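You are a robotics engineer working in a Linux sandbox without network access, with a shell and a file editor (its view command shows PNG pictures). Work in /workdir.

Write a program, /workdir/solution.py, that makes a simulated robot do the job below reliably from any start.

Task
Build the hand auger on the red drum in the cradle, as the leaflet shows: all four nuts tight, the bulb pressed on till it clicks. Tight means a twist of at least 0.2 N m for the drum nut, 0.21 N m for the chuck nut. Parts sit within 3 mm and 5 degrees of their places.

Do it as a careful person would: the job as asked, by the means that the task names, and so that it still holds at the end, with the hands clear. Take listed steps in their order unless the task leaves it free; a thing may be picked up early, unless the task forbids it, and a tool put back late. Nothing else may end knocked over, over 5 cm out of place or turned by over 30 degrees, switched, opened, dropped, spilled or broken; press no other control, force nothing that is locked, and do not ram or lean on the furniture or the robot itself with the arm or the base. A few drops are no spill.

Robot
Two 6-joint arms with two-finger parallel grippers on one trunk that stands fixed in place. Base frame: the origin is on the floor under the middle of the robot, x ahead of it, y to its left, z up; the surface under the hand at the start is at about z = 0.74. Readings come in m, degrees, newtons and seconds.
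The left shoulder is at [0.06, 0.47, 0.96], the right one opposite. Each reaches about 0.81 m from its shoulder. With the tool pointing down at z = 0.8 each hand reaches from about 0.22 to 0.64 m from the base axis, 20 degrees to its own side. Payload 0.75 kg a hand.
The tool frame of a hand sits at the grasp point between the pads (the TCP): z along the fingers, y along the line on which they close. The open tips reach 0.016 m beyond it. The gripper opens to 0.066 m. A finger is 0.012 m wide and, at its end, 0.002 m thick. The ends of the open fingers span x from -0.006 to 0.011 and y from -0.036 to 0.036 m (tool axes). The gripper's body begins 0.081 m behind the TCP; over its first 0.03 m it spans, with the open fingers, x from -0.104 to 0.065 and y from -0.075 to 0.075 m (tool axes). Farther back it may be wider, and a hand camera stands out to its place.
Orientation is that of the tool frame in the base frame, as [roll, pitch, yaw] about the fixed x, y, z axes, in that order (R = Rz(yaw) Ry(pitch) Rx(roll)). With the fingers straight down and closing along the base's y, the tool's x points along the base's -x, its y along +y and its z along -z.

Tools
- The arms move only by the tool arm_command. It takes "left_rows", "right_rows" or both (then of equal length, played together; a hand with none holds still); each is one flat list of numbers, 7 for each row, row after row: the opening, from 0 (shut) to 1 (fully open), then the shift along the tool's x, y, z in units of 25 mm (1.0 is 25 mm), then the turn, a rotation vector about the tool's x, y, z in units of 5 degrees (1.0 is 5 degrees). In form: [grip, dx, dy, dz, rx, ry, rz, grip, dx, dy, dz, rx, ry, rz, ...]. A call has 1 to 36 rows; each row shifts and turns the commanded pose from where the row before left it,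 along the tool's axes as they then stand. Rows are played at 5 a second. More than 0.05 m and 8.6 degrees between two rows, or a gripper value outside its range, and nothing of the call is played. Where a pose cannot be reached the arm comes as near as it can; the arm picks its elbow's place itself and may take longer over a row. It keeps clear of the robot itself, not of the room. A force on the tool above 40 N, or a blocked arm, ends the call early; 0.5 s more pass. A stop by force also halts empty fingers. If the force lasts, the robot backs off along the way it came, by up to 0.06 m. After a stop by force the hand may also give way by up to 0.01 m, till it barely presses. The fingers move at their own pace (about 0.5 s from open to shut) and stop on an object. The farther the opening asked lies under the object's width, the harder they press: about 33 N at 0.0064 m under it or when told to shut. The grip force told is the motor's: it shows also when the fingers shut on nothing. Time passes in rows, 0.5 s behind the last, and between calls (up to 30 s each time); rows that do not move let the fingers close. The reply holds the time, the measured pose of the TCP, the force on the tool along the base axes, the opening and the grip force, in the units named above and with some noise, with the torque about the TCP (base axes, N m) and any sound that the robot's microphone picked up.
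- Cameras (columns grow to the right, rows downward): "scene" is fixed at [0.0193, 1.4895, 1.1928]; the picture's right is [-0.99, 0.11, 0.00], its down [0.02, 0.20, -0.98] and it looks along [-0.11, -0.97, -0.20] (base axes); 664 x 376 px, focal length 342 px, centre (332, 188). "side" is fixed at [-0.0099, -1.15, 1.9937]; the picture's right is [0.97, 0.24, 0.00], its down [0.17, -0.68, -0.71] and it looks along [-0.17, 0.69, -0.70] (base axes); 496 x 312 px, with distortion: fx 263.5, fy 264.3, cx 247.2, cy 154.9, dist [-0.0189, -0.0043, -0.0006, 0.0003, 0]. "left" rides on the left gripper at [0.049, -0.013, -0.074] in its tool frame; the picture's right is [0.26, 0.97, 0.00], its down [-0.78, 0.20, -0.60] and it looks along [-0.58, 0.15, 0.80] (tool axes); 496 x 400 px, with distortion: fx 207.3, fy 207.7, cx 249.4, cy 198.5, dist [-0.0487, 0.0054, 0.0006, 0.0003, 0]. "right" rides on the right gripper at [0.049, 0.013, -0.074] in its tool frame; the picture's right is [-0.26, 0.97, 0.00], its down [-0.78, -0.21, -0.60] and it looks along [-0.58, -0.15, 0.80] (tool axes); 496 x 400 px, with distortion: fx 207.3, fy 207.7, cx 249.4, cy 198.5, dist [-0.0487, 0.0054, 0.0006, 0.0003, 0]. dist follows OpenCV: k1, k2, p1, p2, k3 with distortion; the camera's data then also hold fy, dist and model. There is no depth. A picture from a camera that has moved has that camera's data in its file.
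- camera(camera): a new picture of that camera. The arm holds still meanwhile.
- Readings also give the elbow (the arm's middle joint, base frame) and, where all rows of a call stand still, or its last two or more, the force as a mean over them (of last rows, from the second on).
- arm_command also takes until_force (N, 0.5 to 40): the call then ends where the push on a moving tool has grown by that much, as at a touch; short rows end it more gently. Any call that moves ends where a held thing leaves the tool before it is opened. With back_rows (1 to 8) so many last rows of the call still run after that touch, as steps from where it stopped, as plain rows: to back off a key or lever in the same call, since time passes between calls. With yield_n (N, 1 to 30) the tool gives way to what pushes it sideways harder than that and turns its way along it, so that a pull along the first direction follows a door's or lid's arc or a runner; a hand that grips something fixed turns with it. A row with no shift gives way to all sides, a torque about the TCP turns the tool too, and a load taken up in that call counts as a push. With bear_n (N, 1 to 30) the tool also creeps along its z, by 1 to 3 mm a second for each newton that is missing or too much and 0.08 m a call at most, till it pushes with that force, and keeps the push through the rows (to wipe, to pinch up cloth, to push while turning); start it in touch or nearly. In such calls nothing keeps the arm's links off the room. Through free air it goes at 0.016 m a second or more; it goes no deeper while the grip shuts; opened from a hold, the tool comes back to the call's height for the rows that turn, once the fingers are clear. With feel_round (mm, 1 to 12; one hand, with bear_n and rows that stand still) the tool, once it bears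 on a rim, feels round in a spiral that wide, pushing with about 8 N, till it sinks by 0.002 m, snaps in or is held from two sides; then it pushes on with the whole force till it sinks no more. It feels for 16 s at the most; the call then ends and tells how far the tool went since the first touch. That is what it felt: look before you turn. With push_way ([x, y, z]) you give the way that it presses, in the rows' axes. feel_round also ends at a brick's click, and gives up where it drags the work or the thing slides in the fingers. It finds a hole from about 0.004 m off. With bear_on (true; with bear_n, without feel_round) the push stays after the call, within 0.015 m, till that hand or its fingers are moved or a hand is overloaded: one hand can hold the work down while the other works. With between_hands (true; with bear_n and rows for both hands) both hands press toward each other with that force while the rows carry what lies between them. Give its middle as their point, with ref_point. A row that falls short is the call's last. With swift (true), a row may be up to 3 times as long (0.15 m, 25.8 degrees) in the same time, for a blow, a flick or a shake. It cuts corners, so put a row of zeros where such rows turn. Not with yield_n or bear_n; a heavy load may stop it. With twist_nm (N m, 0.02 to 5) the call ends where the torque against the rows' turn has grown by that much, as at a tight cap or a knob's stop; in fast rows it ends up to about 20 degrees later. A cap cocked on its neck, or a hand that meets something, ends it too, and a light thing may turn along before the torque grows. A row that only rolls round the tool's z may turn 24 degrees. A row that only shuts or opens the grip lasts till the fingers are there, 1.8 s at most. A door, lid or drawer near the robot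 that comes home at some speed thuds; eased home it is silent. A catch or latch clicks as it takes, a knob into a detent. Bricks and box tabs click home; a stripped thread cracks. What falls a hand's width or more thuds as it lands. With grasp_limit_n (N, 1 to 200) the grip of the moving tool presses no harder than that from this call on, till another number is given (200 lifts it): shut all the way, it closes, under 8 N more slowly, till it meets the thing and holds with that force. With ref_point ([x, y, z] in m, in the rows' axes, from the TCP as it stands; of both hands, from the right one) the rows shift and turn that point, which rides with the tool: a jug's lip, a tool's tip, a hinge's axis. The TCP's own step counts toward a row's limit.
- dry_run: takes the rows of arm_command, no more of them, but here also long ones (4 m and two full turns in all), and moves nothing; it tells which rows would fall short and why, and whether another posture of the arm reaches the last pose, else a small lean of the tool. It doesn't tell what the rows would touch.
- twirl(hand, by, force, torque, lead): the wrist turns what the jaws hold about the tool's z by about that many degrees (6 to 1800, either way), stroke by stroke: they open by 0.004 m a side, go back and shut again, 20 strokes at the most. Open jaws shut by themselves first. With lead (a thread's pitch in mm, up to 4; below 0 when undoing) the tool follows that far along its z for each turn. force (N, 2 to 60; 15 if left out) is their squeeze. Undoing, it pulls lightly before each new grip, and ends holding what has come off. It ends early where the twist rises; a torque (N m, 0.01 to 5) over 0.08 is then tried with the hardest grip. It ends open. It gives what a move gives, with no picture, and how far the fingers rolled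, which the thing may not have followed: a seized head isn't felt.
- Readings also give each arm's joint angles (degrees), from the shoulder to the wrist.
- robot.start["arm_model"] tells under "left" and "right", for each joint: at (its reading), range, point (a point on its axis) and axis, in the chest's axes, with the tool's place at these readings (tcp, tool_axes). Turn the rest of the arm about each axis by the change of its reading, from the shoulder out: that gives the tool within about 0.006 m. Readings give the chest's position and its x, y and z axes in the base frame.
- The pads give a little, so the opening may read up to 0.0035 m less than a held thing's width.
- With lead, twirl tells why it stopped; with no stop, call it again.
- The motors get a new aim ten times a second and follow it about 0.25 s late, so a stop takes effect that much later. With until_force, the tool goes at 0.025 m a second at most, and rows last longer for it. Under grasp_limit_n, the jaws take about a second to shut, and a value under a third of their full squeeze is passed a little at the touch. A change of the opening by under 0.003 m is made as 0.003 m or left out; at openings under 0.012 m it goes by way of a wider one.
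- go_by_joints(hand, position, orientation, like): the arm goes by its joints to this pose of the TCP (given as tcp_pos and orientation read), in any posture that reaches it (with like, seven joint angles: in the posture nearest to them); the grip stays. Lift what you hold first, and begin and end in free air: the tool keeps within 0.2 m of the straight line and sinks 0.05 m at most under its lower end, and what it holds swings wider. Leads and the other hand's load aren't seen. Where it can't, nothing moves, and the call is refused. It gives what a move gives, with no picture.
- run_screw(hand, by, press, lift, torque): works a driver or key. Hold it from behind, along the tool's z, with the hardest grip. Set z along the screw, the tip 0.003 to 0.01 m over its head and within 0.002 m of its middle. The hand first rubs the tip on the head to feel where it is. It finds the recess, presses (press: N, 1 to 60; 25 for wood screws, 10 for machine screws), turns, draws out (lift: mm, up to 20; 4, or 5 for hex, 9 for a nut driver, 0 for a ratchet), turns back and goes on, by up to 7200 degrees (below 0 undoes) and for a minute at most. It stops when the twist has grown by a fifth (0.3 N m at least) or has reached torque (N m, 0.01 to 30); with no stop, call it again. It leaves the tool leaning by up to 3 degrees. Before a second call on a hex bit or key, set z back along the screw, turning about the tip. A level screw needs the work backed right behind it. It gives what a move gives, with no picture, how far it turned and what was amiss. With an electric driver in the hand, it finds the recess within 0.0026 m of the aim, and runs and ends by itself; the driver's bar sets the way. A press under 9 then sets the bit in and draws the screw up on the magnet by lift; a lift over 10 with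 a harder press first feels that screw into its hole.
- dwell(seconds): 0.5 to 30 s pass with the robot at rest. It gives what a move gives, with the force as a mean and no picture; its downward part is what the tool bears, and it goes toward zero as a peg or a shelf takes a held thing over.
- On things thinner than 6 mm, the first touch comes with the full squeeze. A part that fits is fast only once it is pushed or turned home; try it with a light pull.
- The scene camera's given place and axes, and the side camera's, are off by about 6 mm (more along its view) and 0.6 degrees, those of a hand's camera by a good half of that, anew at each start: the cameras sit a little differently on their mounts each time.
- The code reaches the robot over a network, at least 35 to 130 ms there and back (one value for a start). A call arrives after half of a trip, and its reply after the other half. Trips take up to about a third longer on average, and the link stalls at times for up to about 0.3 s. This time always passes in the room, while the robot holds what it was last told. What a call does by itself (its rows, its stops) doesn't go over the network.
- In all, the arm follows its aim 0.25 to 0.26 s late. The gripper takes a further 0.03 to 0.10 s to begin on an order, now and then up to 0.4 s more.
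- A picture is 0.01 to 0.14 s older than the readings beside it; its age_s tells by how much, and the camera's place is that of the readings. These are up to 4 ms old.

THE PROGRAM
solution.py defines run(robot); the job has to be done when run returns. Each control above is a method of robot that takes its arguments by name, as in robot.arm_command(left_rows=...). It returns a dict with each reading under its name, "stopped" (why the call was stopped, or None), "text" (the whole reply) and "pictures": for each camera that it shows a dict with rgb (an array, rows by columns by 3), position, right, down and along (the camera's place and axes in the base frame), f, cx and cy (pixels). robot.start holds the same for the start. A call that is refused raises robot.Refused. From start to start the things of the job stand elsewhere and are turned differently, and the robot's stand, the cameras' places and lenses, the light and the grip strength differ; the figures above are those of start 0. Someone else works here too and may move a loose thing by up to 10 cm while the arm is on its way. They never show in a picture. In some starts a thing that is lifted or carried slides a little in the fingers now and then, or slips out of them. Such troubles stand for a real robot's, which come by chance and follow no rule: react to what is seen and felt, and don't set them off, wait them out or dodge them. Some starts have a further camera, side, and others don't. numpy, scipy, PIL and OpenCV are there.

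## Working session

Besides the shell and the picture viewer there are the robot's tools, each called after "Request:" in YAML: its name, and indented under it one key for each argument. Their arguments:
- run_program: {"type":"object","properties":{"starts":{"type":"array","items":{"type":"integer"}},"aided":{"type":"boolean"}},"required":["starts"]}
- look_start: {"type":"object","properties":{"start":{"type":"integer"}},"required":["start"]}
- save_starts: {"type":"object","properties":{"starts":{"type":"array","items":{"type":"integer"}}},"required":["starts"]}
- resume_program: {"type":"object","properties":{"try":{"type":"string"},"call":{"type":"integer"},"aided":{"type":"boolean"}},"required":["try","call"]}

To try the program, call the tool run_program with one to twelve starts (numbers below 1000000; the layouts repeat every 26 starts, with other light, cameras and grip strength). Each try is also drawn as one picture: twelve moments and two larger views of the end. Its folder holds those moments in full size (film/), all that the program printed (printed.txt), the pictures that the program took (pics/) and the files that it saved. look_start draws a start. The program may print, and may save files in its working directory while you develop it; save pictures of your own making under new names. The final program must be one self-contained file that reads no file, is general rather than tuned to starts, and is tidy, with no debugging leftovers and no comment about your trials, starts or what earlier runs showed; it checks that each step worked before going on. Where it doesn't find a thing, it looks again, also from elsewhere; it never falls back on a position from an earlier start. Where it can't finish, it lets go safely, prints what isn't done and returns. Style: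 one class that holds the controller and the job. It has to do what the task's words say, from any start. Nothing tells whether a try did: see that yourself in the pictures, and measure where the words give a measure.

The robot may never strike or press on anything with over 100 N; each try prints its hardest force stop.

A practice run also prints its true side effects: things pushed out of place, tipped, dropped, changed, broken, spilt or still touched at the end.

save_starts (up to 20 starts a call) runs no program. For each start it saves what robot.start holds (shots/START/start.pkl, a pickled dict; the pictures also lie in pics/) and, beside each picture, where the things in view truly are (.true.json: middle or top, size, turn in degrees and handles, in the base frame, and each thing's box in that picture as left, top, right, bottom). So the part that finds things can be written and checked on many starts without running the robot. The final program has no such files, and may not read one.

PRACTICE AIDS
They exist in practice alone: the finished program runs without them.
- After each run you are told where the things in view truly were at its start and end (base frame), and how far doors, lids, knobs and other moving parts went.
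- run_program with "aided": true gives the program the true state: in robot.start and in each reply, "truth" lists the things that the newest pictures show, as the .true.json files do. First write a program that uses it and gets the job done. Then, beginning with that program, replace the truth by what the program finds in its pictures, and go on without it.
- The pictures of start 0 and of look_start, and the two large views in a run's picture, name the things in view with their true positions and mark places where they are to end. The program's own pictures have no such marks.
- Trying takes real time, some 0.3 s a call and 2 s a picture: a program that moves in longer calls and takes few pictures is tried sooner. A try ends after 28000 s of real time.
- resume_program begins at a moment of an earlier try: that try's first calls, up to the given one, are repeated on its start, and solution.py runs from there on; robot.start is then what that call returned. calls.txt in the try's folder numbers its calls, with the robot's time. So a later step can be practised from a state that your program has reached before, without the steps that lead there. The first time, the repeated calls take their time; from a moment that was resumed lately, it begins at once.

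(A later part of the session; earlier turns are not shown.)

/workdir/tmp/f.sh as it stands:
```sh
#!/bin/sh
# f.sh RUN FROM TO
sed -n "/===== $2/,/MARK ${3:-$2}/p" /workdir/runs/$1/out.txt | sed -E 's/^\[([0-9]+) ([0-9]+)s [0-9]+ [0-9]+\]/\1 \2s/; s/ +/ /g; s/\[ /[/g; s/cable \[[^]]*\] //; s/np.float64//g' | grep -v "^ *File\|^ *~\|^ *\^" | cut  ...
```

Request:
run_program:
  starts: [86,88,90,91,93,95,96,97,98,99,100,103]
  aided: true

```text
start 86: the program ran to its end; ended at 2165 s after 972 calls; force stops 0; side effects: none; picture: runs/052_start86/film.png
truly, at the start (base frame, m): cable coil middle [0.567, 0.314, 0.838], turned -96.0 degrees; drum cover middle [0.339, 0.32, 0.804], turned -22.0 degrees; thrust ring middle [0.322, 0.149, 0.744], turned -170.0 degrees; pistol grip middle [0.636, 0.067, 0.763], turned -102.0 degrees; cable collet middle [0.439, -0.256, 0.748], turned 177.0 degrees; drum nut middle [0.305, -0.239, 0.747], turned -115.0 degrees; drum nut middle [0.421, -0.199, 0.756], turned 7.0 degrees; drum nut middle [0.347, 0.088, 0.747], turned -116.0 degrees; chuck nut middle [0.56, -0.065, 0.758], turned 44.0 degrees; auger bulb middle [0.642, -0.048, 0.763], turned 151.0 degrees; auger drum middle [0.487, 0.1, 0.787], turned -90.0 degrees; auger parts board middle [0.455, -0.155, 0.749], turned -85.0 degrees; thick washer middle [0.357, -0.373, 0.758], turned -90.0 degrees
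truly, at the end (base frame, m): cable coil middle [0.475, 0.099, 0.882], turned -122.0 degrees; drum cover middle [0.469, 0.089, 0.866], turned 148.0 degrees; thrust ring middle [0.476, 0.1, 0.862], turned -4.0 degrees; pistol grip middle [0.458, 0.056, 0.889], turned -111.0 degrees; drum nut middle [0.558, 0.097, 0.814], turned -80.0 degrees; drum nut middle [0.431, 0.029, 0.814], turned -145.0 degrees; drum nut middle [0.436, 0.173, 0.814], turned 19.0 degrees; chuck nut middle [0.476, 0.1, 0.932], turned -67.0 degrees; auger bulb middle [0.475, 0.099, 0.993], turned 148.0 degrees; thumb nut middle [0.357, -0.481, 0.756], turned -90.0 degrees; thumb nut middle [0.357, -0.427, 0.756], turned -90.0 degrees; long sleeve middle [0.417, -0.481, 0.766], turned -90.0 degrees; long sleeve middle [0.417, -0.427, 0.766], turned -90.0 degrees; thick washer middle [0.357, -0.373, 0.758], turned -90.0 degrees; sleeve board middle [0.385, -0.4, 0.751], turned -90.0 degrees; short sleeve middle [0.417, -0.373, 0.762], turned -90.0 degrees
truly, parts that move: light switch rocker turns from -7 (shut) to 7 (open) degrees: 7 at the start, 7 to 7 on the way, 7 at the end
steps done 19

start 88: the program ran to its end; ended at 2176 s after 925 calls; force stops 0; side effects: none; picture: runs/052_start88/film.png
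truly, at the start (base frame, m): cable coil middle [0.579, 0.143, 0.838], turned 10.0 degrees; drum cover middle [0.363, 0.145, 0.804], turned 13.0 degrees; thrust ring middle [0.594, -0.119, 0.744], turned 150.0 degrees; pistol grip middle [0.565, -0.301, 0.763], turned -55.0 degrees; cable collet middle [0.299, -0.382, 0.748], turned -72.0 degrees; drum nut middle [0.279, -0.114, 0.747], turned 40.0 degrees; drum nut middle [0.465, -0.34, 0.747], turned 137.0 degrees; drum nut middle [0.317, -0.042, 0.747], turned -75.0 degrees; chuck nut middle [0.471, -0.281, 0.758], turned -134.0 degrees; auger bulb middle [0.356, -0.451, 0.763], turned -36.0 degrees; auger drum middle [0.488, -0.1, 0.787], turned -90.0 degrees; thick washer middle [0.357, -0.519, 0.758], turned -90.0 degrees; auger parts board middle [0.348, -0.3, 0.749], turned -76.0 degrees; short sleeve middle [0.417, -0.519, 0.762], turned -90.0 degrees; thick washer middle [0.357, -0.573, 0.758], turned -90.0 degrees; short sleeve middle [0.417, -0.573, 0.762], turned -90.0 degrees
truly, at the end (base frame, m): cable coil middle [0.474, -0.101, 0.882], turned 15.0 degrees; drum cover middle [0.47, -0.089, 0.866], turned 28.0 degrees; thrust ring middle [0.476, -0.1, 0.862], turned 173.0 degrees; pistol grip middle [0.458, -0.144, 0.889], turned -112.0 degrees; drum nut middle [0.431, -0.171, 0.814], turned -113.0 degrees; drum nut middle [0.435, -0.028, 0.814], turned -83.0 degrees; drum nut middle [0.558, -0.103, 0.814], turned 66.0 degrees; chuck nut middle [0.475, -0.1, 0.932], turned 32.0 degrees; auger bulb middle [0.474, -0.101, 0.993], turned -142.0 degrees; thick washer middle [0.357, -0.519, 0.758], turned -90.0 degrees; thick washer middle [0.357, -0.573, 0.758], turned -90.0 degrees; short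 sleeve middle [0.417, -0.519, 0.762], turned -90.0 degrees; short sleeve middle [0.417, -0.573, 0.762], turned -90.0 degrees; thumb nut middle [0.357, -0.627, 0.756], turned -90.0 degrees; sleeve board middle [0.385, -0.6, 0.751], turned -90.0 degrees; long sleeve middle [0.417, -0.627, 0.766], turned -90.0 degrees
truly, parts that move: light switch rocker turns from -7 (shut) to 7 (open) degrees: 7 at the start, 7 to 7 on the way, 7 at the end
steps done 19

start 90: the program ran to its end; ended at 1353 s after 520 calls; force stops 0; side effects: none; picture: runs/052_start90/film.png
truly, at the start (base frame, m): cable coil middle [0.57, 0.31, 0.838], turned 49.0 degrees; drum cover middle [0.381, 0.345, 0.804], turned -93.0 degrees; thrust ring middle [0.468, -0.025, 0.744], turned -66.0 degrees; pistol grip middle [0.618, 0.135, 0.763], turned -77.0 degrees; cable collet middle [0.462, -0.123, 0.747], turned -168.0 degrees; drum nut middle [0.346, 0.125, 0.747], turned -135.0 degrees; drum nut middle [0.293, -0.23, 0.747], turned 57.0 degrees; drum nut middle [0.468, -0.025, 0.752], turned -11.0 degrees; chuck nut middle [0.311, -0.077, 0.767], turned 76.0 degrees; auger bulb middle [0.285, 0.13, 0.763], turned 101.0 degrees; auger parts board middle [0.35, -0.115, 0.749], turned -90.0 degrees; auger drum middle [0.487, 0.1, 0.787], turned -90.0 degrees; thick washer middle [0.357, -0.319, 0.758], turned -90.0 degrees; short sleeve middle [0.417, -0.319, 0.762], turned -90.0 degrees; thick washer middle [0.357, -0.373, 0.758], turned -90.0 degrees; short sleeve middle [0.417, -0.373, 0.762], turned -90.0 degrees
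truly, at the end (base frame, m): cable coil middle [0.476, 0.1, 0.882], turned 27.0 degrees; drum cover middle [0.469, 0.09, 0.866], turned 150.0 degrees; thrust ring middle [0.471, -0.024, 0.744], turned -68.0 degrees; pistol grip middle [0.618, 0.135, 0.763], turned -77.0 degrees; cable collet middle [0.462, -0.123, 0.747], turned -168.0 degrees; drum nut middle [0.434, 0.172, 0.814], turned -172.0 degrees; drum nut middle [0.435, 0.029, 0.814], turned 132.0 degrees; chuck nut middle [0.311, -0.077, 0.767], turned 76.0 degrees; auger bulb middle [0.285, 0.13, 0.763], turned 101.0 degrees; thumb nut middle [0.357, -0.481, 0.756], turned -90.0 degrees; thumb nut middle [0.357, -0.427, 0.756], turned -90.0 degrees; long sleeve middle [0.417, -0.481, 0.766], turned -90.0 degrees; long sleeve middle [0.417, -0.427, 0.766], turned -90.0 degrees; thick washer middle [0.357, -0.373, 0.758], turned -90.0 degrees; sleeve board middle [0.385, -0.4, 0.751], turned -90.0 degrees; short sleeve middle [0.417, -0.373, 0.762], turned -90.0 degrees
steps done 7

start 91: the program ran to its end; ended at 2119 s after 1002 calls; force stops 0; side effects: none; picture: runs/052_start91/film.png
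truly, at the start (base frame, m): cable coil middle [0.579, 0.308, 0.838], turned 152.0 degrees; drum cover middle [0.356, 0.277, 0.804], turned -175.0 degrees; thrust ring middle [0.303, 0.037, 0.744], turned -62.0 degrees; pistol grip middle [0.623, -0.241, 0.763], turned 163.0 degrees; cable collet middle [0.369, 0.023, 0.747], turned 172.0 degrees; drum nut middle [0.464, -0.152, 0.756], turned -167.0 degrees; drum nut middle [0.498, -0.315, 0.747], turned -84.0 degrees; drum nut middle [0.602, -0.102, 0.747], turned 47.0 degrees; chuck nut middle [0.291, -0.265, 0.758], turned -160.0 degrees; auger bulb middle [0.307, -0.177, 0.763], turned -119.0 degrees; auger parts board middle [0.41, -0.172, 0.749], turned -87.0 degrees; auger drum middle [0.487, 0.05, 0.787], turned -90.0 degrees; thick washer middle [0.357, -0.369, 0.758], turned -90.0 degrees; short sleeve middle [0.417, -0.369, 0.762], turned -90.0 degrees; thick washer middle [0.357, -0.423, 0.758], turned -90.0 degrees; short sleeve middle [0.417, -0.423, 0.762], turned -90.0 degrees
truly, at the end (base frame, m): cable coil middle [0.475, 0.05, 0.882], turned 118.0 degrees; drum cover middle [0.47, 0.061, 0.866], turned 28.0 degrees; thrust ring middle [0.476, 0.05, 0.862], turned 168.0 degrees; pistol grip middle [0.458, 0.006, 0.889], turned -112.0 degrees; drum nut middle [0.431, -0.021, 0.814], turned -51.0 degrees; drum nut middle [0.558, 0.047, 0.814], turned 57.0 degrees; drum nut middle [0.435, 0.123, 0.814], turned 42.0 degrees; chuck nut middle [0.476, 0.05, 0.932], turned 18.0 degrees; auger bulb middle [0.475, 0.05, 0.993], turned 24.0 degrees; thumb nut middle [0.357, -0.477, 0.756], turned -90.0 degrees; thick washer middle [0.357, -0.423, 0.758], turned -90.0 degrees; thumb nut middle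 [0.357, -0.531, 0.756], turned -90.0 degrees; long sleeve middle [0.417, -0.477, 0.766], turned -90.0 degrees; long sleeve middle [0.417, -0.531, 0.766], turned -90.0 degrees; thick washer middle [0.357, -0.369, 0.758], turned -90.0 degrees; short sleeve middle [0.417, -0.423, 0.762], turned -90.0 degrees
steps done 19

start 93: the program ran to its end; ended at 2497 s after 1141 calls; force stops 1, the hardest at 40 N; side effects: ha head is still touched; picture: runs/052_start93/film.png
truly, at the start (base frame, m): cable coil middle [0.575, 0.281, 0.838], turned -178.0 degrees; drum cover middle [0.356, 0.376, 0.804], turned -110.0 degrees; thrust ring middle [0.534, -0.085, 0.744], turned 137.0 degrees; pistol grip middle [0.699, -0.129, 0.763], turned -123.0 degrees; cable collet middle [0.562, -0.208, 0.747], turned 60.0 degrees; drum nut middle [0.374, 0.076, 0.747], turned 154.0 degrees; drum nut middle [0.528, -0.021, 0.747], turned -12.0 degrees; drum nut middle [0.325, 0.105, 0.747], turned 7.0 degrees; chuck nut middle [0.366, 0.164, 0.758], turned 101.0 degrees; auger bulb middle [0.613, 0.062, 0.763], turned 119.0 degrees; auger drum middle [0.487, 0.1, 0.787], turned -90.0 degrees; auger parts board middle [0.35, -0.115, 0.749], turned -90.0 degrees; thick washer middle [0.357, -0.319, 0.758], turned -90.0 degrees; short sleeve middle [0.417, -0.319, 0.762], turned -90.0 degrees; thick washer middle [0.357, -0.373, 0.758], turned -90.0 degrees; short sleeve middle [0.417, -0.373, 0.762], turned -90.0 degrees
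truly, at the end (base frame, m): cable coil middle [0.476, 0.099, 0.882], turned 161.0 degrees; drum cover middle [0.47, 0.11, 0.866], turned 28.0 degrees; thrust ring middle [0.476, 0.1, 0.862], turned 84.0 degrees; pistol grip middle [0.455, 0.056, 0.889], turned -115.0 degrees; drum nut middle [0.558, 0.097, 0.814], turned -8.0 degrees; drum nut middle [0.431, 0.029, 0.814], turned -70.0 degrees; drum nut middle [0.436, 0.173, 0.814], turned -129.0 degrees; chuck nut middle [0.476, 0.099, 0.932], turned -38.0 degrees; auger bulb middle [0.474, 0.101, 1.014], turned 123.0 degrees; auger drum middle [0.488, 0.099, 0.787], turned -92.0 degrees; auger parts board middle [0.35, -0.115, 0.749], turned -90.0 degrees; leaflet middle [0.78, 0.185, 0.873], turned -91.0 degrees; short sleeve middle [0.417, -0.319, 0.762], turned -90.0 degrees
truly, parts that move: light switch rocker turns from -7 (shut) to 7 (open) degrees: 7 at the start, 7 to 7 on the way, 7 at the end
CRASH
steps done 17

start 95: the program ran to its end; ended at 2210 s after 1001 calls; force stops 0; side effects: none; picture: runs/052_start95/film.png
truly, at the start (base frame, m): cable coil middle [0.606, 0.293, 0.838], turned 166.0 degrees; drum cover middle [0.402, 0.357, 0.804], turned 97.0 degrees; thrust ring middle [0.354, 0.179, 0.744], turned -28.0 degrees; pistol grip middle [0.635, -0.116, 0.763], turned 75.0 degrees; cable collet middle [0.521, -0.069, 0.747], turned -163.0 degrees; drum nut middle [0.354, 0.021, 0.747], turned 113.0 degrees; drum nut middle [0.523, -0.147, 0.747], turned -113.0 degrees; drum nut middle [0.379, 0.098, 0.747], turned -149.0 degrees; chuck nut middle [0.661, 0.121, 0.758], turned 62.0 degrees; auger bulb middle [0.365, -0.25, 0.763], turned -59.0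 degrees; auger parts board middle [0.4, -0.115, 0.749], turned -90.0 degrees; auger drum middle [0.537, 0.1, 0.787], turned -90.0 degrees; short sleeve middle [0.467, -0.319, 0.762], turned -90.0 degrees; short sleeve middle [0.467, -0.373, 0.762], turned -90.0 degrees; sleeve board middle [0.435, -0.4, 0.751], turned -90.0 degrees; thumb nut middle [0.407, -0.427, 0.756], turned -90.0 degrees
truly, at the end (base frame, m): cable coil middle [0.525, 0.099, 0.882], turned 140.0 degrees; drum cover middle [0.537, 0.099, 0.866], turned -92.0 degrees; thrust ring middle [0.524, 0.099, 0.862], turned -164.0 degrees; pistol grip middle [0.506, 0.055, 0.889], turned -112.0 degrees; drum nut middle [0.608, 0.097, 0.814], turned -29.0 degrees; drum nut middle [0.481, 0.029, 0.814], turned 152.0 degrees; drum nut middle [0.485, 0.173, 0.814], turned 65.0 degrees; chuck nut middle [0.524, 0.099, 0.933], turned 103.0 degrees; auger bulb middle [0.525, 0.099, 0.993], turned 176.0 degrees; thumb nut middle [0.407, -0.481, 0.756], turned -90.0 degrees; thumb nut middle [0.407, -0.427, 0.756], turned -90.0 degrees; thick washer middle [0.407, -0.373, 0.758], turned -90.0 degrees; long sleeve middle [0.467, -0.481, 0.766], turned -90.0 degrees; long sleeve middle [0.467, -0.427, 0.766], turned -90.0 degrees; sleeve board middle [0.435, -0.4, 0.751], turned -90.0 degrees; thick washer middle [0.407, -0.319, 0.758], turned -90.0 degrees
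steps done 19

start 96: the program ran to its end; ended at 2069 s after 920 calls; force stops 0; side effects: none; picture: runs/052_start96/film.png
truly, at the start (base frame, m): cable coil middle [0.563, 0.362, 0.838], turned 3.0 degrees; drum cover middle [0.373, 0.396, 0.804], turned 12.0 degrees; thrust ring middle [0.339, 0.218, 0.744], turned 156.0 degrees; pistol grip middle [0.613, 0.206, 0.763], turned 93.0 degrees; cable collet middle [0.567, -0.027, 0.747], turned 127.0 degrees; drum nut middle [0.278, 0.06, 0.747], turned 45.0 degrees; drum nut middle [0.353, -0.194, 0.747], turned 109.0 degrees; drum nut middle [0.448, 0.0, 0.747], turned -61.0 degrees; chuck nut middle [0.519, 0.012, 0.758], turned 9.0 degrees; auger bulb middle [0.27, -0.088, 0.763], turned -151.0 degrees; auger parts board middle [0.35, -0.065, 0.749], turned -90.0 degrees; thick washer middle [0.357, -0.269, 0.758], turned -90.0 degrees; auger drum middle [0.487, 0.15, 0.787], turned -90.0 degrees; thick washer middle [0.357, -0.323, 0.758], turned -90.0 degrees; short sleeve middle [0.417, -0.323, 0.762], turned -90.0 degrees; sleeve board middle [0.385, -0.35, 0.751], turned -90.0 degrees
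truly, at the end (base frame, m): cable coil middle [0.474, 0.149, 0.882], turned -32.0 degrees; drum cover middle [0.468, 0.139, 0.866], turned 148.0 degrees; thrust ring middle [0.475, 0.15, 0.862], turned 55.0 degrees; pistol grip middle [0.458, 0.105, 0.889], turned -110.0 degrees; drum nut middle [0.431, 0.079, 0.814], turned -32.0 degrees; drum nut middle [0.435, 0.223, 0.814], turned 39.0 degrees; drum nut middle [0.558, 0.147, 0.814], turned 144.0 degrees; chuck nut middle [0.474, 0.149, 0.932], turned -92.0 degrees; auger bulb middle [0.474, 0.149, 0.993], turned -48.0 degrees; thumb nut middle [0.357, -0.431, 0.756], turned -90.0 degrees; long sleeve middle [0.417, -0.431, 0.766], turned -90.0 degrees; thumb nut middle [0.357, -0.377, 0.756], turned -90.0 degrees; long sleeve middle [0.417, -0.377, 0.766], turned -90.0 degrees; thick washer middle [0.357, -0.323, 0.758], turned -90.0 degrees; sleeve board middle [0.385, -0.35, 0.751], turned -90.0 degrees; short sleeve middle [0.417, -0.323, 0.762], turned -90.0 degrees
truly, parts that move: light switch rocker turns from -7 (shut) to 7 (open) degrees: 7 at the start, 7 to 7 on the way, 7 at the end
steps done 19

start 97: the program ran to its end; ended at 2107 s after 950 calls; force stops 0; side effects: none; picture: runs/052_start97/film.png
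truly, at the start (base frame, m): cable coil middle [0.564, 0.251, 0.838], turned -78.0 degrees; drum cover middle [0.372, 0.22, 0.804], turned -2.0 degrees; thrust ring middle [0.523, 0.105, 0.744], turned -145.0 degrees; pistol grip middle [0.511, -0.195, 0.763], turned -121.0 degrees; cable collet middle [0.431, -0.26, 0.756], turned 2.0 degrees; drum nut middle [0.601, -0.134, 0.747], turned -137.0 degrees; drum nut middle [0.369, -0.009, 0.747], turned -123.0 degrees; drum nut middle [0.267, -0.29, 0.747], turned -23.0 degrees; chuck nut middle [0.617, -0.257, 0.758], turned -39.0 degrees; auger bulb middle [0.318, -0.359, 0.763], turned -72.0 degrees; auger parts board middle [0.372, -0.208, 0.749], turned -84.0 degrees; auger drum middle [0.488, 0.0, 0.787], turned -90.0 degrees; short sleeve middle [0.417, -0.419, 0.762], turned -90.0 degrees; thick washer middle [0.357, -0.419, 0.758], turned -90.0 degrees; short sleeve middle [0.417, -0.473, 0.762], turned -90.0 degrees; thick washer middle [0.357, -0.473, 0.758], turned -90.0 degrees
truly, at the end (base frame, m): cable coil middle [0.474, -0.002, 0.882], turned -157.0 degrees; drum cover middle [0.468, -0.012, 0.866], turned 148.0 degrees; thrust ring middle [0.474, -0.001, 0.862], turned -77.0 degrees; pistol grip middle [0.456, -0.045, 0.889], turned -113.0 degrees; drum nut middle [0.431, -0.071, 0.814], turned -161.0 degrees; drum nut middle [0.558, -0.003, 0.814], turned 94.0 degrees; drum nut middle [0.436, 0.072, 0.814], turned 52.0 degrees; chuck nut middle [0.474, -0.001, 0.932], turned -145.0 degrees; auger bulb middle [0.474, -0.002, 0.993], turned 91.0 degrees; thick washer middle [0.357, -0.473, 0.758], turned -90.0 degrees; thick washer middle [0.357, -0.419, 0.758], turned -90.0 degrees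; thumb nut middle [0.357, -0.527, 0.756], turned -90.0 degrees; short sleeve middle [0.417, -0.473, 0.762], turned -90.0 degrees; short sleeve middle [0.417, -0.419, 0.762], turned -90.0 degrees; thumb nut middle [0.357, -0.581, 0.756], turned -90.0 degrees; sleeve board middle [0.385, -0.5, 0.751], turned -90.0 degrees
truly, parts that move: light switch rocker turns from -7 (shut) to 7 (open) degrees: 7 at the start, 7 to 7 on the way, 7 at the end
steps done 19

start 98: the program ran to its end; ended at 2093 s after 946 calls; force stops 0; side effects: none; picture: runs/052_start98/film.png
truly, at the start (base frame, m): cable coil middle [0.542, 0.186, 0.838], turned -123.0 degrees; drum cover middle [0.338, 0.22, 0.804], turned 6.0 degrees; thrust ring middle [0.578, -0.315, 0.744], turned 42.0 degrees; pistol grip middle [0.513, -0.165, 0.763], turned -52.0 degrees; drum nut middle [0.425, -0.172, 0.747], turned -159.0 degrees; drum nut middle [0.391, -0.332, 0.747], turned 102.0 degrees; drum nut middle [0.352, 0.064, 0.747], turned 71.0 degrees; chuck nut middle [0.283, -0.344, 0.758], turned -99.0 degrees; auger bulb middle [0.322, -0.073, 0.763], turned 18.0 degrees; auger drum middle [0.488, 0.0, 0.787], turned -90.0 degrees; short sleeve middle [0.417, -0.419, 0.762], turned -90.0 degrees; thick washer middle [0.357, -0.419, 0.758], turned -90.0 degrees; short sleeve middle [0.417, -0.473, 0.762], turned -90.0 degrees; thick washer middle [0.357, -0.473, 0.758], turned -90.0 degrees; long sleeve middle [0.417, -0.527, 0.766], turned -90.0 degrees; auger parts board middle [0.35, -0.215, 0.749], turned -90.0 degrees
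truly, at the end (base frame, m): cable coil middle [0.475, -0.001, 0.882], turned -85.0 degrees; drum cover middle [0.469, -0.011, 0.866], turned 148.0 degrees; thrust ring middle [0.475, 0.0, 0.862], turned -36.0 degrees; pistol grip middle [0.458, -0.044, 0.889], turned -112.0 degrees; drum nut middle [0.431, -0.071, 0.814], turned -136.0 degrees; drum nut middle [0.436, 0.072, 0.814], turned -160.0 degrees; drum nut middle [0.558, -0.003, 0.814], turned -84.0 degrees; chuck nut middle [0.476, 0.0, 0.932], turned -13.0 degrees; auger bulb middle [0.475, -0.001, 0.993], turned 139.0 degrees; thick washer middle [0.357, -0.473, 0.758], turned -90.0 degrees; thick washer middle [0.357, -0.419, 0.758], turned -90.0 degrees; thumb nut middle [0.357, -0.527, 0.756], turned -90.0 degrees; short sleeve middle [0.417, -0.473, 0.762], turned -90.0 degrees; long sleeve middle [0.417, -0.527, 0.766], turned -90.0 degrees; short sleeve middle [0.417, -0.419, 0.762], turned -90.0 degrees; sleeve board middle [0.385, -0.5, 0.751], turned -90.0 degrees
truly, parts that move: light switch rocker turns from -7 (shut) to 7 (open) degrees: 7 at the start, 7 to 7 on the way, 7 at the end
steps done 19

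start 99: the program ran to its end; ended at 2388 s after 1111 calls; force stops 1, the hardest at 40 N; side effects: none; picture: runs/052_start99/film.png
truly, at the start (base frame, m): cable coil middle [0.578, 0.294, 0.838], turned -97.0 degrees; drum cover middle [0.359, 0.271, 0.804], turned -96.0 degrees; thrust ring middle [0.553, 0.154, 0.744], turned -106.0 degrees; pistol grip middle [0.616, -0.114, 0.763], turned -157.0 degrees; cable collet middle [0.493, -0.239, 0.747], turned 17.0 degrees; drum nut middle [0.503, -0.132, 0.747], turned -151.0 degrees; drum nut middle [0.379, 0.039, 0.747], turned 24.0 degrees; drum nut middle [0.366, -0.025, 0.747], turned 68.0 degrees; chuck nut middle [0.335, -0.303, 0.758], turned 49.0 degrees; auger bulb middle [0.31, -0.117, 0.763], turned -45.0 degrees; auger drum middle [0.537, 0.05, 0.787], turned -90.0 degrees; auger parts board middle [0.4, -0.165, 0.749], turned -90.0 degrees; thick washer middle [0.407, -0.369, 0.758], turned -90.0 degrees; short sleeve middle [0.467, -0.369, 0.762], turned -90.0 degrees; thick washer middle [0.407, -0.423, 0.758], turned -90.0 degrees; short sleeve middle [0.467, -0.423, 0.762], turned -90.0 degrees
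truly, at the end (base frame, m): cable coil middle [0.524, 0.049, 0.882], turned -57.0 degrees; drum cover middle [0.518, 0.061, 0.866], turned 28.0 degrees; thrust ring middle [0.524, 0.049, 0.862], turned -50.0 degrees; pistol grip middle [0.508, 0.005, 0.889], turned -111.0 degrees; drum nut middle [0.481, -0.021, 0.814], turned 130.0 degrees; drum nut middle [0.486, 0.123, 0.814], turned -116.0 degrees; drum nut middle [0.608, 0.047, 0.814], turned -20.0 degrees; chuck nut middle [0.524, 0.05, 0.932], turned -122.0 degrees; auger bulb middle [0.524, 0.049, 0.993], turned 33.0 degrees; thumb nut middle [0.407, -0.477, 0.756], turned -90.0 degrees; thick washer middle [0.407, -0.423, 0.758], turned -90.0 degrees; thumb nut middle [0.407, -0.531, 0.756], turned -90.0 degrees; thick washer middle [0.407, -0.369, 0.758], turned -90.0 degrees; long sleeve middle [0.467, -0.477, 0.766], turned -90.0 degrees; sleeve board middle [0.435, -0.45, 0.751], turned -90.0 degrees; long sleeve middle [0.467, -0.531, 0.766], turned -90.0 degrees
steps done 19

start 100: the program ran to its end; ended at 2259 s after 999 calls; force stops 0; side effects: none; picture: runs/052_start100/film.png
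truly, at the start (base frame, m): cable coil middle [0.615, 0.335, 0.838], turned -120.0 degrees; drum cover middle [0.398, 0.361, 0.804], turned -146.0 degrees; thrust ring middle [0.512, -0.019, 0.744], turned 78.0 degrees; pistol grip middle [0.621, -0.141, 0.763], turned 96.0 degrees; cable collet middle [0.393, 0.195, 0.747], turned 98.0 degrees; drum nut middle [0.362, 0.066, 0.747], turned -171.0 degrees; drum nut middle [0.424, -0.197, 0.747], turned -46.0 degrees; drum nut middle [0.362, -0.199, 0.747], turned 101.0 degrees; chuck nut middle [0.55, -0.131, 0.758], turned -73.0 degrees; auger bulb middle [0.323, -0.082, 0.763], turned 93.0 degrees; auger parts board middle [0.4, -0.065, 0.749], turned -90.0 degrees; thick washer middle [0.407, -0.269, 0.758], turned -90.0 degrees; auger drum middle [0.538, 0.15, 0.787], turned -90.0 degrees; thick washer middle [0.407, -0.323, 0.758], turned -90.0 degrees; sleeve board middle [0.435, -0.35, 0.751], turned -90.0 degrees; thumb nut middle [0.407, -0.377, 0.756], turned -90.0 degrees
truly, at the end (base frame, m): cable coil middle [0.525, 0.148, 0.882], turned -143.0 degrees; drum cover middle [0.52, 0.16, 0.866], turned 28.0 degrees; thrust ring middle [0.526, 0.149, 0.862], turned 21.0 degrees; pistol grip middle [0.508, 0.105, 0.889], turned -111.0 degrees; drum nut middle [0.608, 0.147, 0.814], turned -4.0 degrees; drum nut middle [0.481, 0.079, 0.814], turned 87.0 degrees; drum nut middle [0.486, 0.222, 0.814], turned 11.0 degrees; chuck nut middle [0.526, 0.149, 0.932], turned 151.0 degrees; auger bulb middle [0.525, 0.148, 0.993], turned -173.0 degrees; thumb nut middle [0.407, -0.431, 0.756], turned -90.0 degrees; thumb nut middle [0.407, -0.377, 0.756], turned -90.0 degrees; long sleeve middle [0.467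, -0.431, 0.766], turned -90.0 degrees; long sleeve middle [0.467, -0.377, 0.766], turned -90.0 degrees; thick washer middle [0.407, -0.323, 0.758], turned -90.0 degrees; sleeve board middle [0.435, -0.35, 0.751], turned -90.0 degrees; short sleeve middle [0.467, -0.323, 0.762], turned -90.0 degrees
truly, parts that move: light switch rocker turns from -7 (shut) to 7 (open) degrees: 7 at the start, 7 to 7 on the way, 7 at the end
steps done 19

start 103: the program ran to its end; ended at 504 s after 218 calls; force stops 15, the hardest at 40 N; side effects: none; picture: runs/052_start103/film.png
truly, at the start (base frame, m): cable coil middle [0.674, 0.179, 0.838], turned -13.0 degrees; drum cover middle [0.484, 0.197, 0.804], turned -174.0 degrees; thrust ring middle [0.405, 0.001, 0.744], turned 91.0 degrees; pistol grip middle [0.723, -0.228, 0.763], turned -92.0 degrees; cable collet middle [0.478, -0.065, 0.747], turned 127.0 degrees; drum nut middle [0.617, -0.267, 0.747], turned 157.0 degrees; drum nut middle [0.458, 0.057, 0.747], turned -131.0 degrees; chuck nut middle [0.549, -0.24, 0.756], turned 94.0 degrees; auger bulb middle [0.433, -0.355, 0.763], turned 123.0 degrees; auger drum middle [0.587, 0.0, 0.787], turned -90.0 degrees; auger parts board middle [0.45, -0.215, 0.749], turned -90.0 degrees
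truly, at the end (base frame, m): cable coil middle [0.686, 0.16, 0.838], turned -5.0 degrees; drum cover middle [0.484, 0.197, 0.804], turned -174.0 degrees; thrust ring middle [0.405, 0.001, 0.744], turned 91.0 degrees; pistol grip middle [0.723, -0.228, 0.763], turned -92.0 degrees; cable collet middle [0.478, -0.065, 0.747], turned 127.0 degrees; drum nut middle [0.617, -0.267, 0.747], turned 157.0 degrees; drum nut middle [0.477, -0.02, 0.747], turned 176.0 degrees; chuck nut middle [0.549, -0.24, 0.756], turned 94.0 degrees; auger bulb middle [0.433, -0.355, 0.763], turned 123.0 degrees; thick washer middle [0.457, -0.473, 0.758], turned -90.0 degrees; thumb nut middle [0.457, -0.527, 0.756], turned -90.0 degrees; thick washer middle [0.457, -0.419, 0.758], turned -90.0 degrees; thumb nut middle [0.457, -0.581, 0.756], turned -90.0 degrees; sleeve board middle [0.485, -0.5, 0.751], turned -90.0 degrees; short sleeve middle [0.517, -0.473, 0.762], turned -90.0 degrees; long sleeve middle [0.517, -0.527, 0.766], turned -90.0 degrees
truly, parts that move: light switch rocker turns from -7 (shut) to 7 (open) degrees: 7 at the start, 7 to 7 on the way, 7 at the end
steps done 2
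```

```bash
cd /workdir; grep -H "TROUBLE\|Error\|stopped:\|Stopped" runs/052_*/out.txt | cut -c10-230 | grep -v start103; tail -n1 runs/052_*/out.txt | grep end; cat tmp/nuts.py; python3 tmp/nuts.py $(ls runs | grep 052_ | grep -v "start103")
```

```text
start90/out.txt:[357 994s 2100 189] TROUBLE the nut does not sit in its place ['start_nut', 'let_be']
start90/out.txt:[437 1148s 2367 317] TROUBLE the nut is not to be seen ['start_nut', 'present', 'fetch', 'find', 'find']
start90/out.txt:[517 1318s 2575 408] TROUBLE the nut is not to be seen ['start_nut', 'present', 'fetch', 'find', 'find']
start90/out.txt:Stopped: the nut is not to be seen. Not done: run drum nut 3 down; tighten drum nut 1; tighten drum nut 2; tighten drum nut 3; put the thrust ring on; put the pistol grip on; point the pistol grip as in th
start93/out.txt:  [610] stopped: stopped in row 1 (left hand): the force on the tool passed its limit at 40 N (the readings are from 
start93/out.txt:AssertionError: too long
start99/out.txt:  [487] stopped: stopped in row 2 (left hand): the force on the tool passed its limit at 40 N (the readings are from 
start99/out.txt:[770 1753s 3516 210] TROUBLE the collet does not go on ['slide_on', 'dock']
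[999 2259s 4046 266] end MB 477
[218 504s 1300 196] end MB 463
[972 2165s 4023 270] end MB 485
[925 2176s 3953 214] end MB 497
[520 1353s 2597 408] end MB 496
[1002 2119s 4024 240] end MB 502
[1141 2497s 4800 522] end MB 517
[1001 2210s 4057 246] end MB 505
[920 2069s 3862 289] end MB 495
[950 2107s 3882 224] end MB 472
[946 2093s 3960 224] end MB 494
[1111 2388s 4666 233] end MB 498
import pickle, numpy as np, sys, re
for run in sys.argv[1:]:
    L=pickle.load(open(f'/workdir/runs/{run}/log.pkl','rb')); out=open(f'/workdir/runs/{run}/out.txt').read()
    seq={0:[],1:[],2:[],3:[]}; c0=None; G=max(max(e['r'].get('left_grip_force',0),e['r'].get('right_grip_force',0)) for e in L)
    for e in L:
        T=e['r'].get('truth')
        if e['name']!='camera' or not T: continue
        for t in T:
            if t['name']=='auger drum' and c0 is None: c0=np.array(t['centre'][:2])-[.012,0]
        for t in T:
            if t['name']=='drum nut' and .805<t['centre'][2]<.823 and c0 is not None:
                d=np.array(t['centre'][:2])-c0; seq[int(round(np.degrees(np.arctan2(d[1],d[0]))/120))%3].append((e['tag'][:2],round(t['centre'][2]*1000),t['yaw']))
    for k in range(3):
        m=re.search(r'===== %02dfasten(.*?)(MARK|Stopped)'%(8+k), out, re.S)
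        if not m or not seq[k]: continue
        s=m.group(1); P=re.findall(r'plan pinch (\S+)(.*)', s)[:2]; w=int(float(P[1][0])+1.5<float(P[0][0]))
        W=re.findall(r'wrench \[([^\]]*)\] idle \[[^\]]*\] (\S+)', s); tw=[np.array(a.split(),float) for a,b in W]
        if not tw: continue
        rolled=[y for t,z,y in seq[k] if t<'%02d'%(8+k)][-1]; d=lambda y:round((y-seq[k][0][2]+180)%360-180)
        print(run[:3],run[9:],k,'G%.0f'%G,'push' if w else 'deep',re.sub(r' +',' ',P[w][1]),'z',seq[k][-1][1],'D',d(rolled),d(seq[k][-1][2]),'n',len(W),'med %.2f max %.2f'%(np.median(np.concatenate(tw[1:] or tw)),max(map(max,tw))),'open',' '.join('%.1f'%(1000*float(b)) for a,b in W))
052 100 0 G34 deep  left 16 [ -6. -33.] lean -29 z 814 D -10 -40 n 3 med 0.28 max 0.51 open 23.8 24.1 23.8
052 100 1 G34 deep  left 25 [-51. -78.] lean 0 z 814 D -10 -33 n 4 med 0.24 max 0.38 open 23.2 23.2 23.5 23.2
052 100 2 G34 deep  left 0 [ -87. -114.] lean 0 z 814 D -15 -33 n 3 med 0.43 max 0.44 open 23.5 23.5 23.5
052 86 0 G34 deep  left 0 [ 14. -10.] lean -21 z 814 D -7 -36 n 4 med 0.41 max 0.46 open 24.4 24.4 24.2 24.2
052 86 1 G34 deep  left 25 [-57. -84.] lean 0 z 814 D -8 -35 n 4 med 0.30 max 0.46 open 23.7 23.4 23.4 23.4
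052 86 2 G34 deep  right 25 [71. 44.] lean 0 z 814 D -10 -37 n 4 med 0.37 max 0.46 open 23.4 23.7 23.7 23.7
052 88 0 G34 deep  right 0 [ 13. -14.] lean 21 z 814 D -8 -29 n 3 med 0.26 max 0.50 open 25.6 24.4 24.5
052 88 1 G34 deep  left 25 [-41. -68.] lean 0 z 814 D -10 -38 n 4 med 0.36 max 0.41 open 23.5 23.5 23.5 23.6
052 88 2 G34 deep  right 25 [87. 60.] lean 0 z 814 D 0 -37 n 4 med 0.32 max 0.41 open 23.7 23.3 23.3 23.5
052 91 0 G29 deep  left 16 [ -7. -34.] lean -29 z 814 D -7 -29 n 3 med 0.29 max 0.42 open 23.8 23.1 23.5
052 91 1 G29 deep  left 25 [-61. -88.] lean 0 z 814 D -16 -28 n 4 med 0.21 max 0.43 open 23.5 23.5 23.8 23.5
052 91 2 G29 deep  right 25 [65. 38.] lean 0 z 814 D -10 -29 n 4 med 0.20 max 0.28 open 23.5 23.5 23.5 23.5
052 93 0 G28 deep  left 0 [ 14. -13.] lean -21 z 814 D -4 -27 n 5 med 0.20 max 0.40 open 24.2 24.2 24.3 24.3 24.2
052 93 1 G28 deep  left 25 [-57. -84.] lean 0 z 814 D -13 -30 n 4 med 0.22 max 0.43 open 23.5 23.6 23.4 23.4
052 93 2 G28 deep  right 25 [71. 44.] lean 0 z 814 D -7 -33 n 4 med 0.27 max 0.34 open 23.6 24.0 24.0 23.9
052 95 0 G34 deep  left 16 [ -4. -25.] lean -29 z 814 D -4 -33 n 4 med 0.29 max 0.43 open 23.9 23.6 23.8 23.8
052 95 1 G34 deep  left 25 [-50. -77.] lean 0 z 814 D -10 -37 n 4 med 0.34 max 0.47 open 23.6 23.4 23.6 23.6
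052 95 2 G34 deep  right 25 [68. 41.] lean 0 z 814 D -9 -35 n 4 med 0.30 max 0.44 open 23.6 23.6 23.6 23.6
052 96 0 G34 deep  left 0 [ -0. -27.] lean -21 z 814 D -8 -29 n 3 med 0.46 max 0.47 open 24.4 24.4 24.4
052 96 1 G34 deep  left 25 [-61. -88.] lean 0 z 814 D -6 -35 n 4 med 0.42 max 0.49 open 23.6 23.8 23.7 23.6
052 96 2 G34 deep  left 0 [ -86. -113.] lean 0 z 814 D -9 -37 n 3 med 0.39 max 0.48 open 23.6 23.6 23.6
052 97 0 G27 deep  left 16 [ -4. -22.] lean -29 z 814 D -14 -35 n 5 med 0.28 max 0.41 open 24.0 24.0 24.1 24.1 24.3
052 97 1 G27 deep  left 25 [-38. -65.] lean 0 z 814 D -12 -30 n 4 med 0.27 max 0.37 open 23.6 23.6 23.6 24.0
052 97 2 G27 deep  right 25 [65. 38.] lean 0 z 814 D -9 -32 n 4 med 0.25 max 0.32 open 23.6 23.8 23.8 24.0
052 98 0 G34 deep  right 16 [22. 4.] lean 29 z 814 D -15 -25 n 5 med 0.32 max 0.69 open 24.8 25.5 27.1 24.4 24.4
052 98 1 G34 deep  left 25 [-41. -68.] lean 0 z 814 D -11 -36 n 4 med 0.32 max 0.42 open 23.2 23.2 23.6 23.7
052 98 2 G34 deep  right 25 [77. 50.] lean 0 z 814 D -10 -35 n 4 med 0.41 max 0.43 open 23.4 23.7 23.7 23.6
052 99 0 G34 push  left 45 [-41. -59.] lean -29 z 814 D -11 -35 n 8 med 0.02 max 0.50 open 26.7 26.7 25.6 25.3 25.4 25.6 25.1 25.0
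052 99 1 G34 deep  left 25 [-37. -64.] lean 0 z 814 D -7 -34 n 4 med 0.31 max 0.46 open 23.4 23.5 23.7 23.7
052 99 2 G34 deep  right 25 [68. 41.] lean 0 z 814 D -8 -34 n 4 med 0.35 max 0.42 open 23.4 23.5 23.7 23.8
```

```bash
cd /workdir; sh tmp/f.sh 052_start90 00 01 250 | grep -v "inspect"; sh tmp/f.sh 052_start90 07 07 250 | head -40
```

```text
0 0s ===== 00prepare
44 58s drum e[8. 12. 0.] (array([483.3, 111.9, 803.2]), (1.64)) 2
62 100s locate 12 coil 0.68 e[1. 3. -0.] | cover 0.90 e[-0. -1. -0.] | nut 0.90 e[3. 1. -1.] | nut 0.83 e[5. 2. -0.] | nut 0.57 e[5. 8. -7.] tilt77 | ring 0.75 e[4. 3. 1.] | grip 0.85 e[3. 3. -1.] | collet 0.81 e[4. 3. 1.] | chuck 0.75 e[4. 2. 1.] | 
96 213s locate 12 coil 0.67 e[0. 5. -2.] | cover 0.93 e[-2. 1. 1.] | nut 0.91 e[5. 3. 2.] | nut 0.91 e[3. 2. -1.] | nut 0.71 e[4. 5. -3.] tilt77 | ring 0.77 e[3. 4. 1.] | grip 0.87 e[3. 4. -1.] | collet 0.85 e[4. 5. 1.] | chuck 0.84 e[3. 4. 1.] | bul
96 213s MARK 00
96 213s ===== 01gather
96 213s MARK 01
309 894s ===== 07start_nut nut
314 908s find nut moved [1. 6. 6.] 0.54 up47 e[2. 6. 1.] tilt77
314 908s plan nut [472. -14. 748.] right cost 0.46 hold 0 tilt -12 az -111 direct
317 918s confirm True [1.2 0.3 2.3] [0.68] up45 e[4. 6. 3.] tilt77
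319 920s confirm True [-0.3 -0. 0.5] [0.73 0.53] up42 e[4. 6. 4.] tilt77
324 926s grasp 5.3 0.6 open 0.0219 32.7 lean [-5.8 -38. ] up42 e[3. 7. -0.] tilt79
327 937s grasp 0.7 0.59 open 0.0219 33.3 lean [-0.4 0. ] e[-0. 3. -2.] tilt122
327 937s bring az 59 q [50. 38. 76. 15. 34. -18.] turned 55
329 940s grasp 0.4 0.61 open 0.0218 33.2 lean [-0. 0.2] e[0. 3. -2.] tilt121
330 940s inspect [0. -0.8 0.7] [-0.1 -0.2 -0.2] part [-0. 0. -0.] [0.1 -0. -0.1] [0.76 0.87 0.6 ]
338 956s lower [-0.3 -0.4 0.3] -> [-1.1 -0.5 -9.8] foot z 17.8 F [-3.0, -4.5, 6.7]
340 957s grasp 2.1 0.5 open 0.0206 32.9 lean [0.5 1.4] e[-1. 2. -1.] tilt138
341 957s inspect [-0.6 -1.3 -2. ] [-0.2 -0.2 -0.3] part [0.1 0.1 -0.1] [0. -0. -0.] [0.8 0.82 0.42]
343 967s grasp 0.4 0.56 open 0.0206 32.9 lean [-0. 0.1] e[-1. 2. -3.] tilt155
344 967s inspect [-0.4 -0.6 -0.5] [-0. -0.1 -0.3] part [-0. -0. 0.1] [-0.1 -0. 0.1] [0.74 0.84 0.55]
350 981s lower [0. 0.2 -1.2] -> [-1.3 -0.4 -4. ] foot z 10.8 F [-7.0, -11.0, 11.7]
355 990s inspect [-0.5 -1.3 -0.1] [-0.1 0.1 0.1] [0.84 0.55 0.28] seat 10.6 ([0.435, 0.029, 0.814], 132.0, 180)
357 994s inspect [0.2 -0.3 -0.3] [0.1 0. 0.1] [0.83 0.74 0.37] seat 10.9 ([0.435, 0.029, 0.814], 132.0, 180)
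357 994s TROUBLE the nut does not sit in its place ['start_nut', 'let_be']
357 994s recover [None, None]
385 1030s locate 12 nut 0.46 up90 e[192. 65. -61.] | ring 0.84 e[3. 4. 1.] | grip 0.83 e[2. 4. -1.] | collet 0.84 e[4. 4. 1.] | chuck 0.82 e[4. 4. 1.] | bulb 0.82 e[3. 2. -1.]
411 1086s locate 24 nut 0.40 NONE | ring 0.79 e[3. 4. 1.] | grip 0.86 e[2. 4. -0.] | collet 0.83 e[4. 5. 1.] | chuck 0.81 e[4. 3. -0.] | bulb 0.83 e[3. 2. -0.]
437 1148s locate 36 nut 0.37 NONE | ring 0.83 e[4. 4. 0.] | grip 0.86 e[2. 4. -0.] | collet 0.85 e[4. 4. 1.] | chuck 0.85 e[4. 3. 1.] | bulb 0.83 e[2. 2. 1.]
437 1148s TROUBLE the nut is not to be seen ['start_nut', 'present', 'fetch', 'find', 'find']
437 1148s recover [None, None]
465 1211s locate 12 nut 0.39 NONE | ring 0.81 e[3. 4. 1.] | grip 0.83 e[2. 4. -1.] | collet 0.78 e[4. 5. 1.] | chuck 0.84 e[3. 4. 0.] | bulb 0.80 e[3. 2. -0.]
491 1260s locate 24 nut 0.39 NONE | ring 0.80 e[3. 4. 1.] | grip 0.86 e[2. 4. -0.] | collet 0.78 e[4. 5. 1.] | chuck 0.82 e[4. 3. -0.] | bulb 0.83 e[3. 2. -0.]
517 1318s locate 36 nut 0.38 NONE | ring 0.83 e[4. 4. -1.] | grip 0.87 e[2. 4. -0.] | collet 0.83 e[5. 4. 1.] | chuck 0.85 e[4. 3. 0.] | bulb 0.83 e[2. 2. 1.]
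517 1318s TROUBLE the nut is not to be seen ['start_nut', 'present', 'fetch', 'find', 'find']
Stopped: the nut is not to be seen. Not done: run drum nut 3 down; tighten drum nut 1; tighten drum nut 2; tighten drum nut 3; put the thrust ring on; put the pistol grip on; point the pistol grip as in the leaflet; put the collet on; put the chuck n
517 1318s recover [None, None]
520 1353s end MB 496
```

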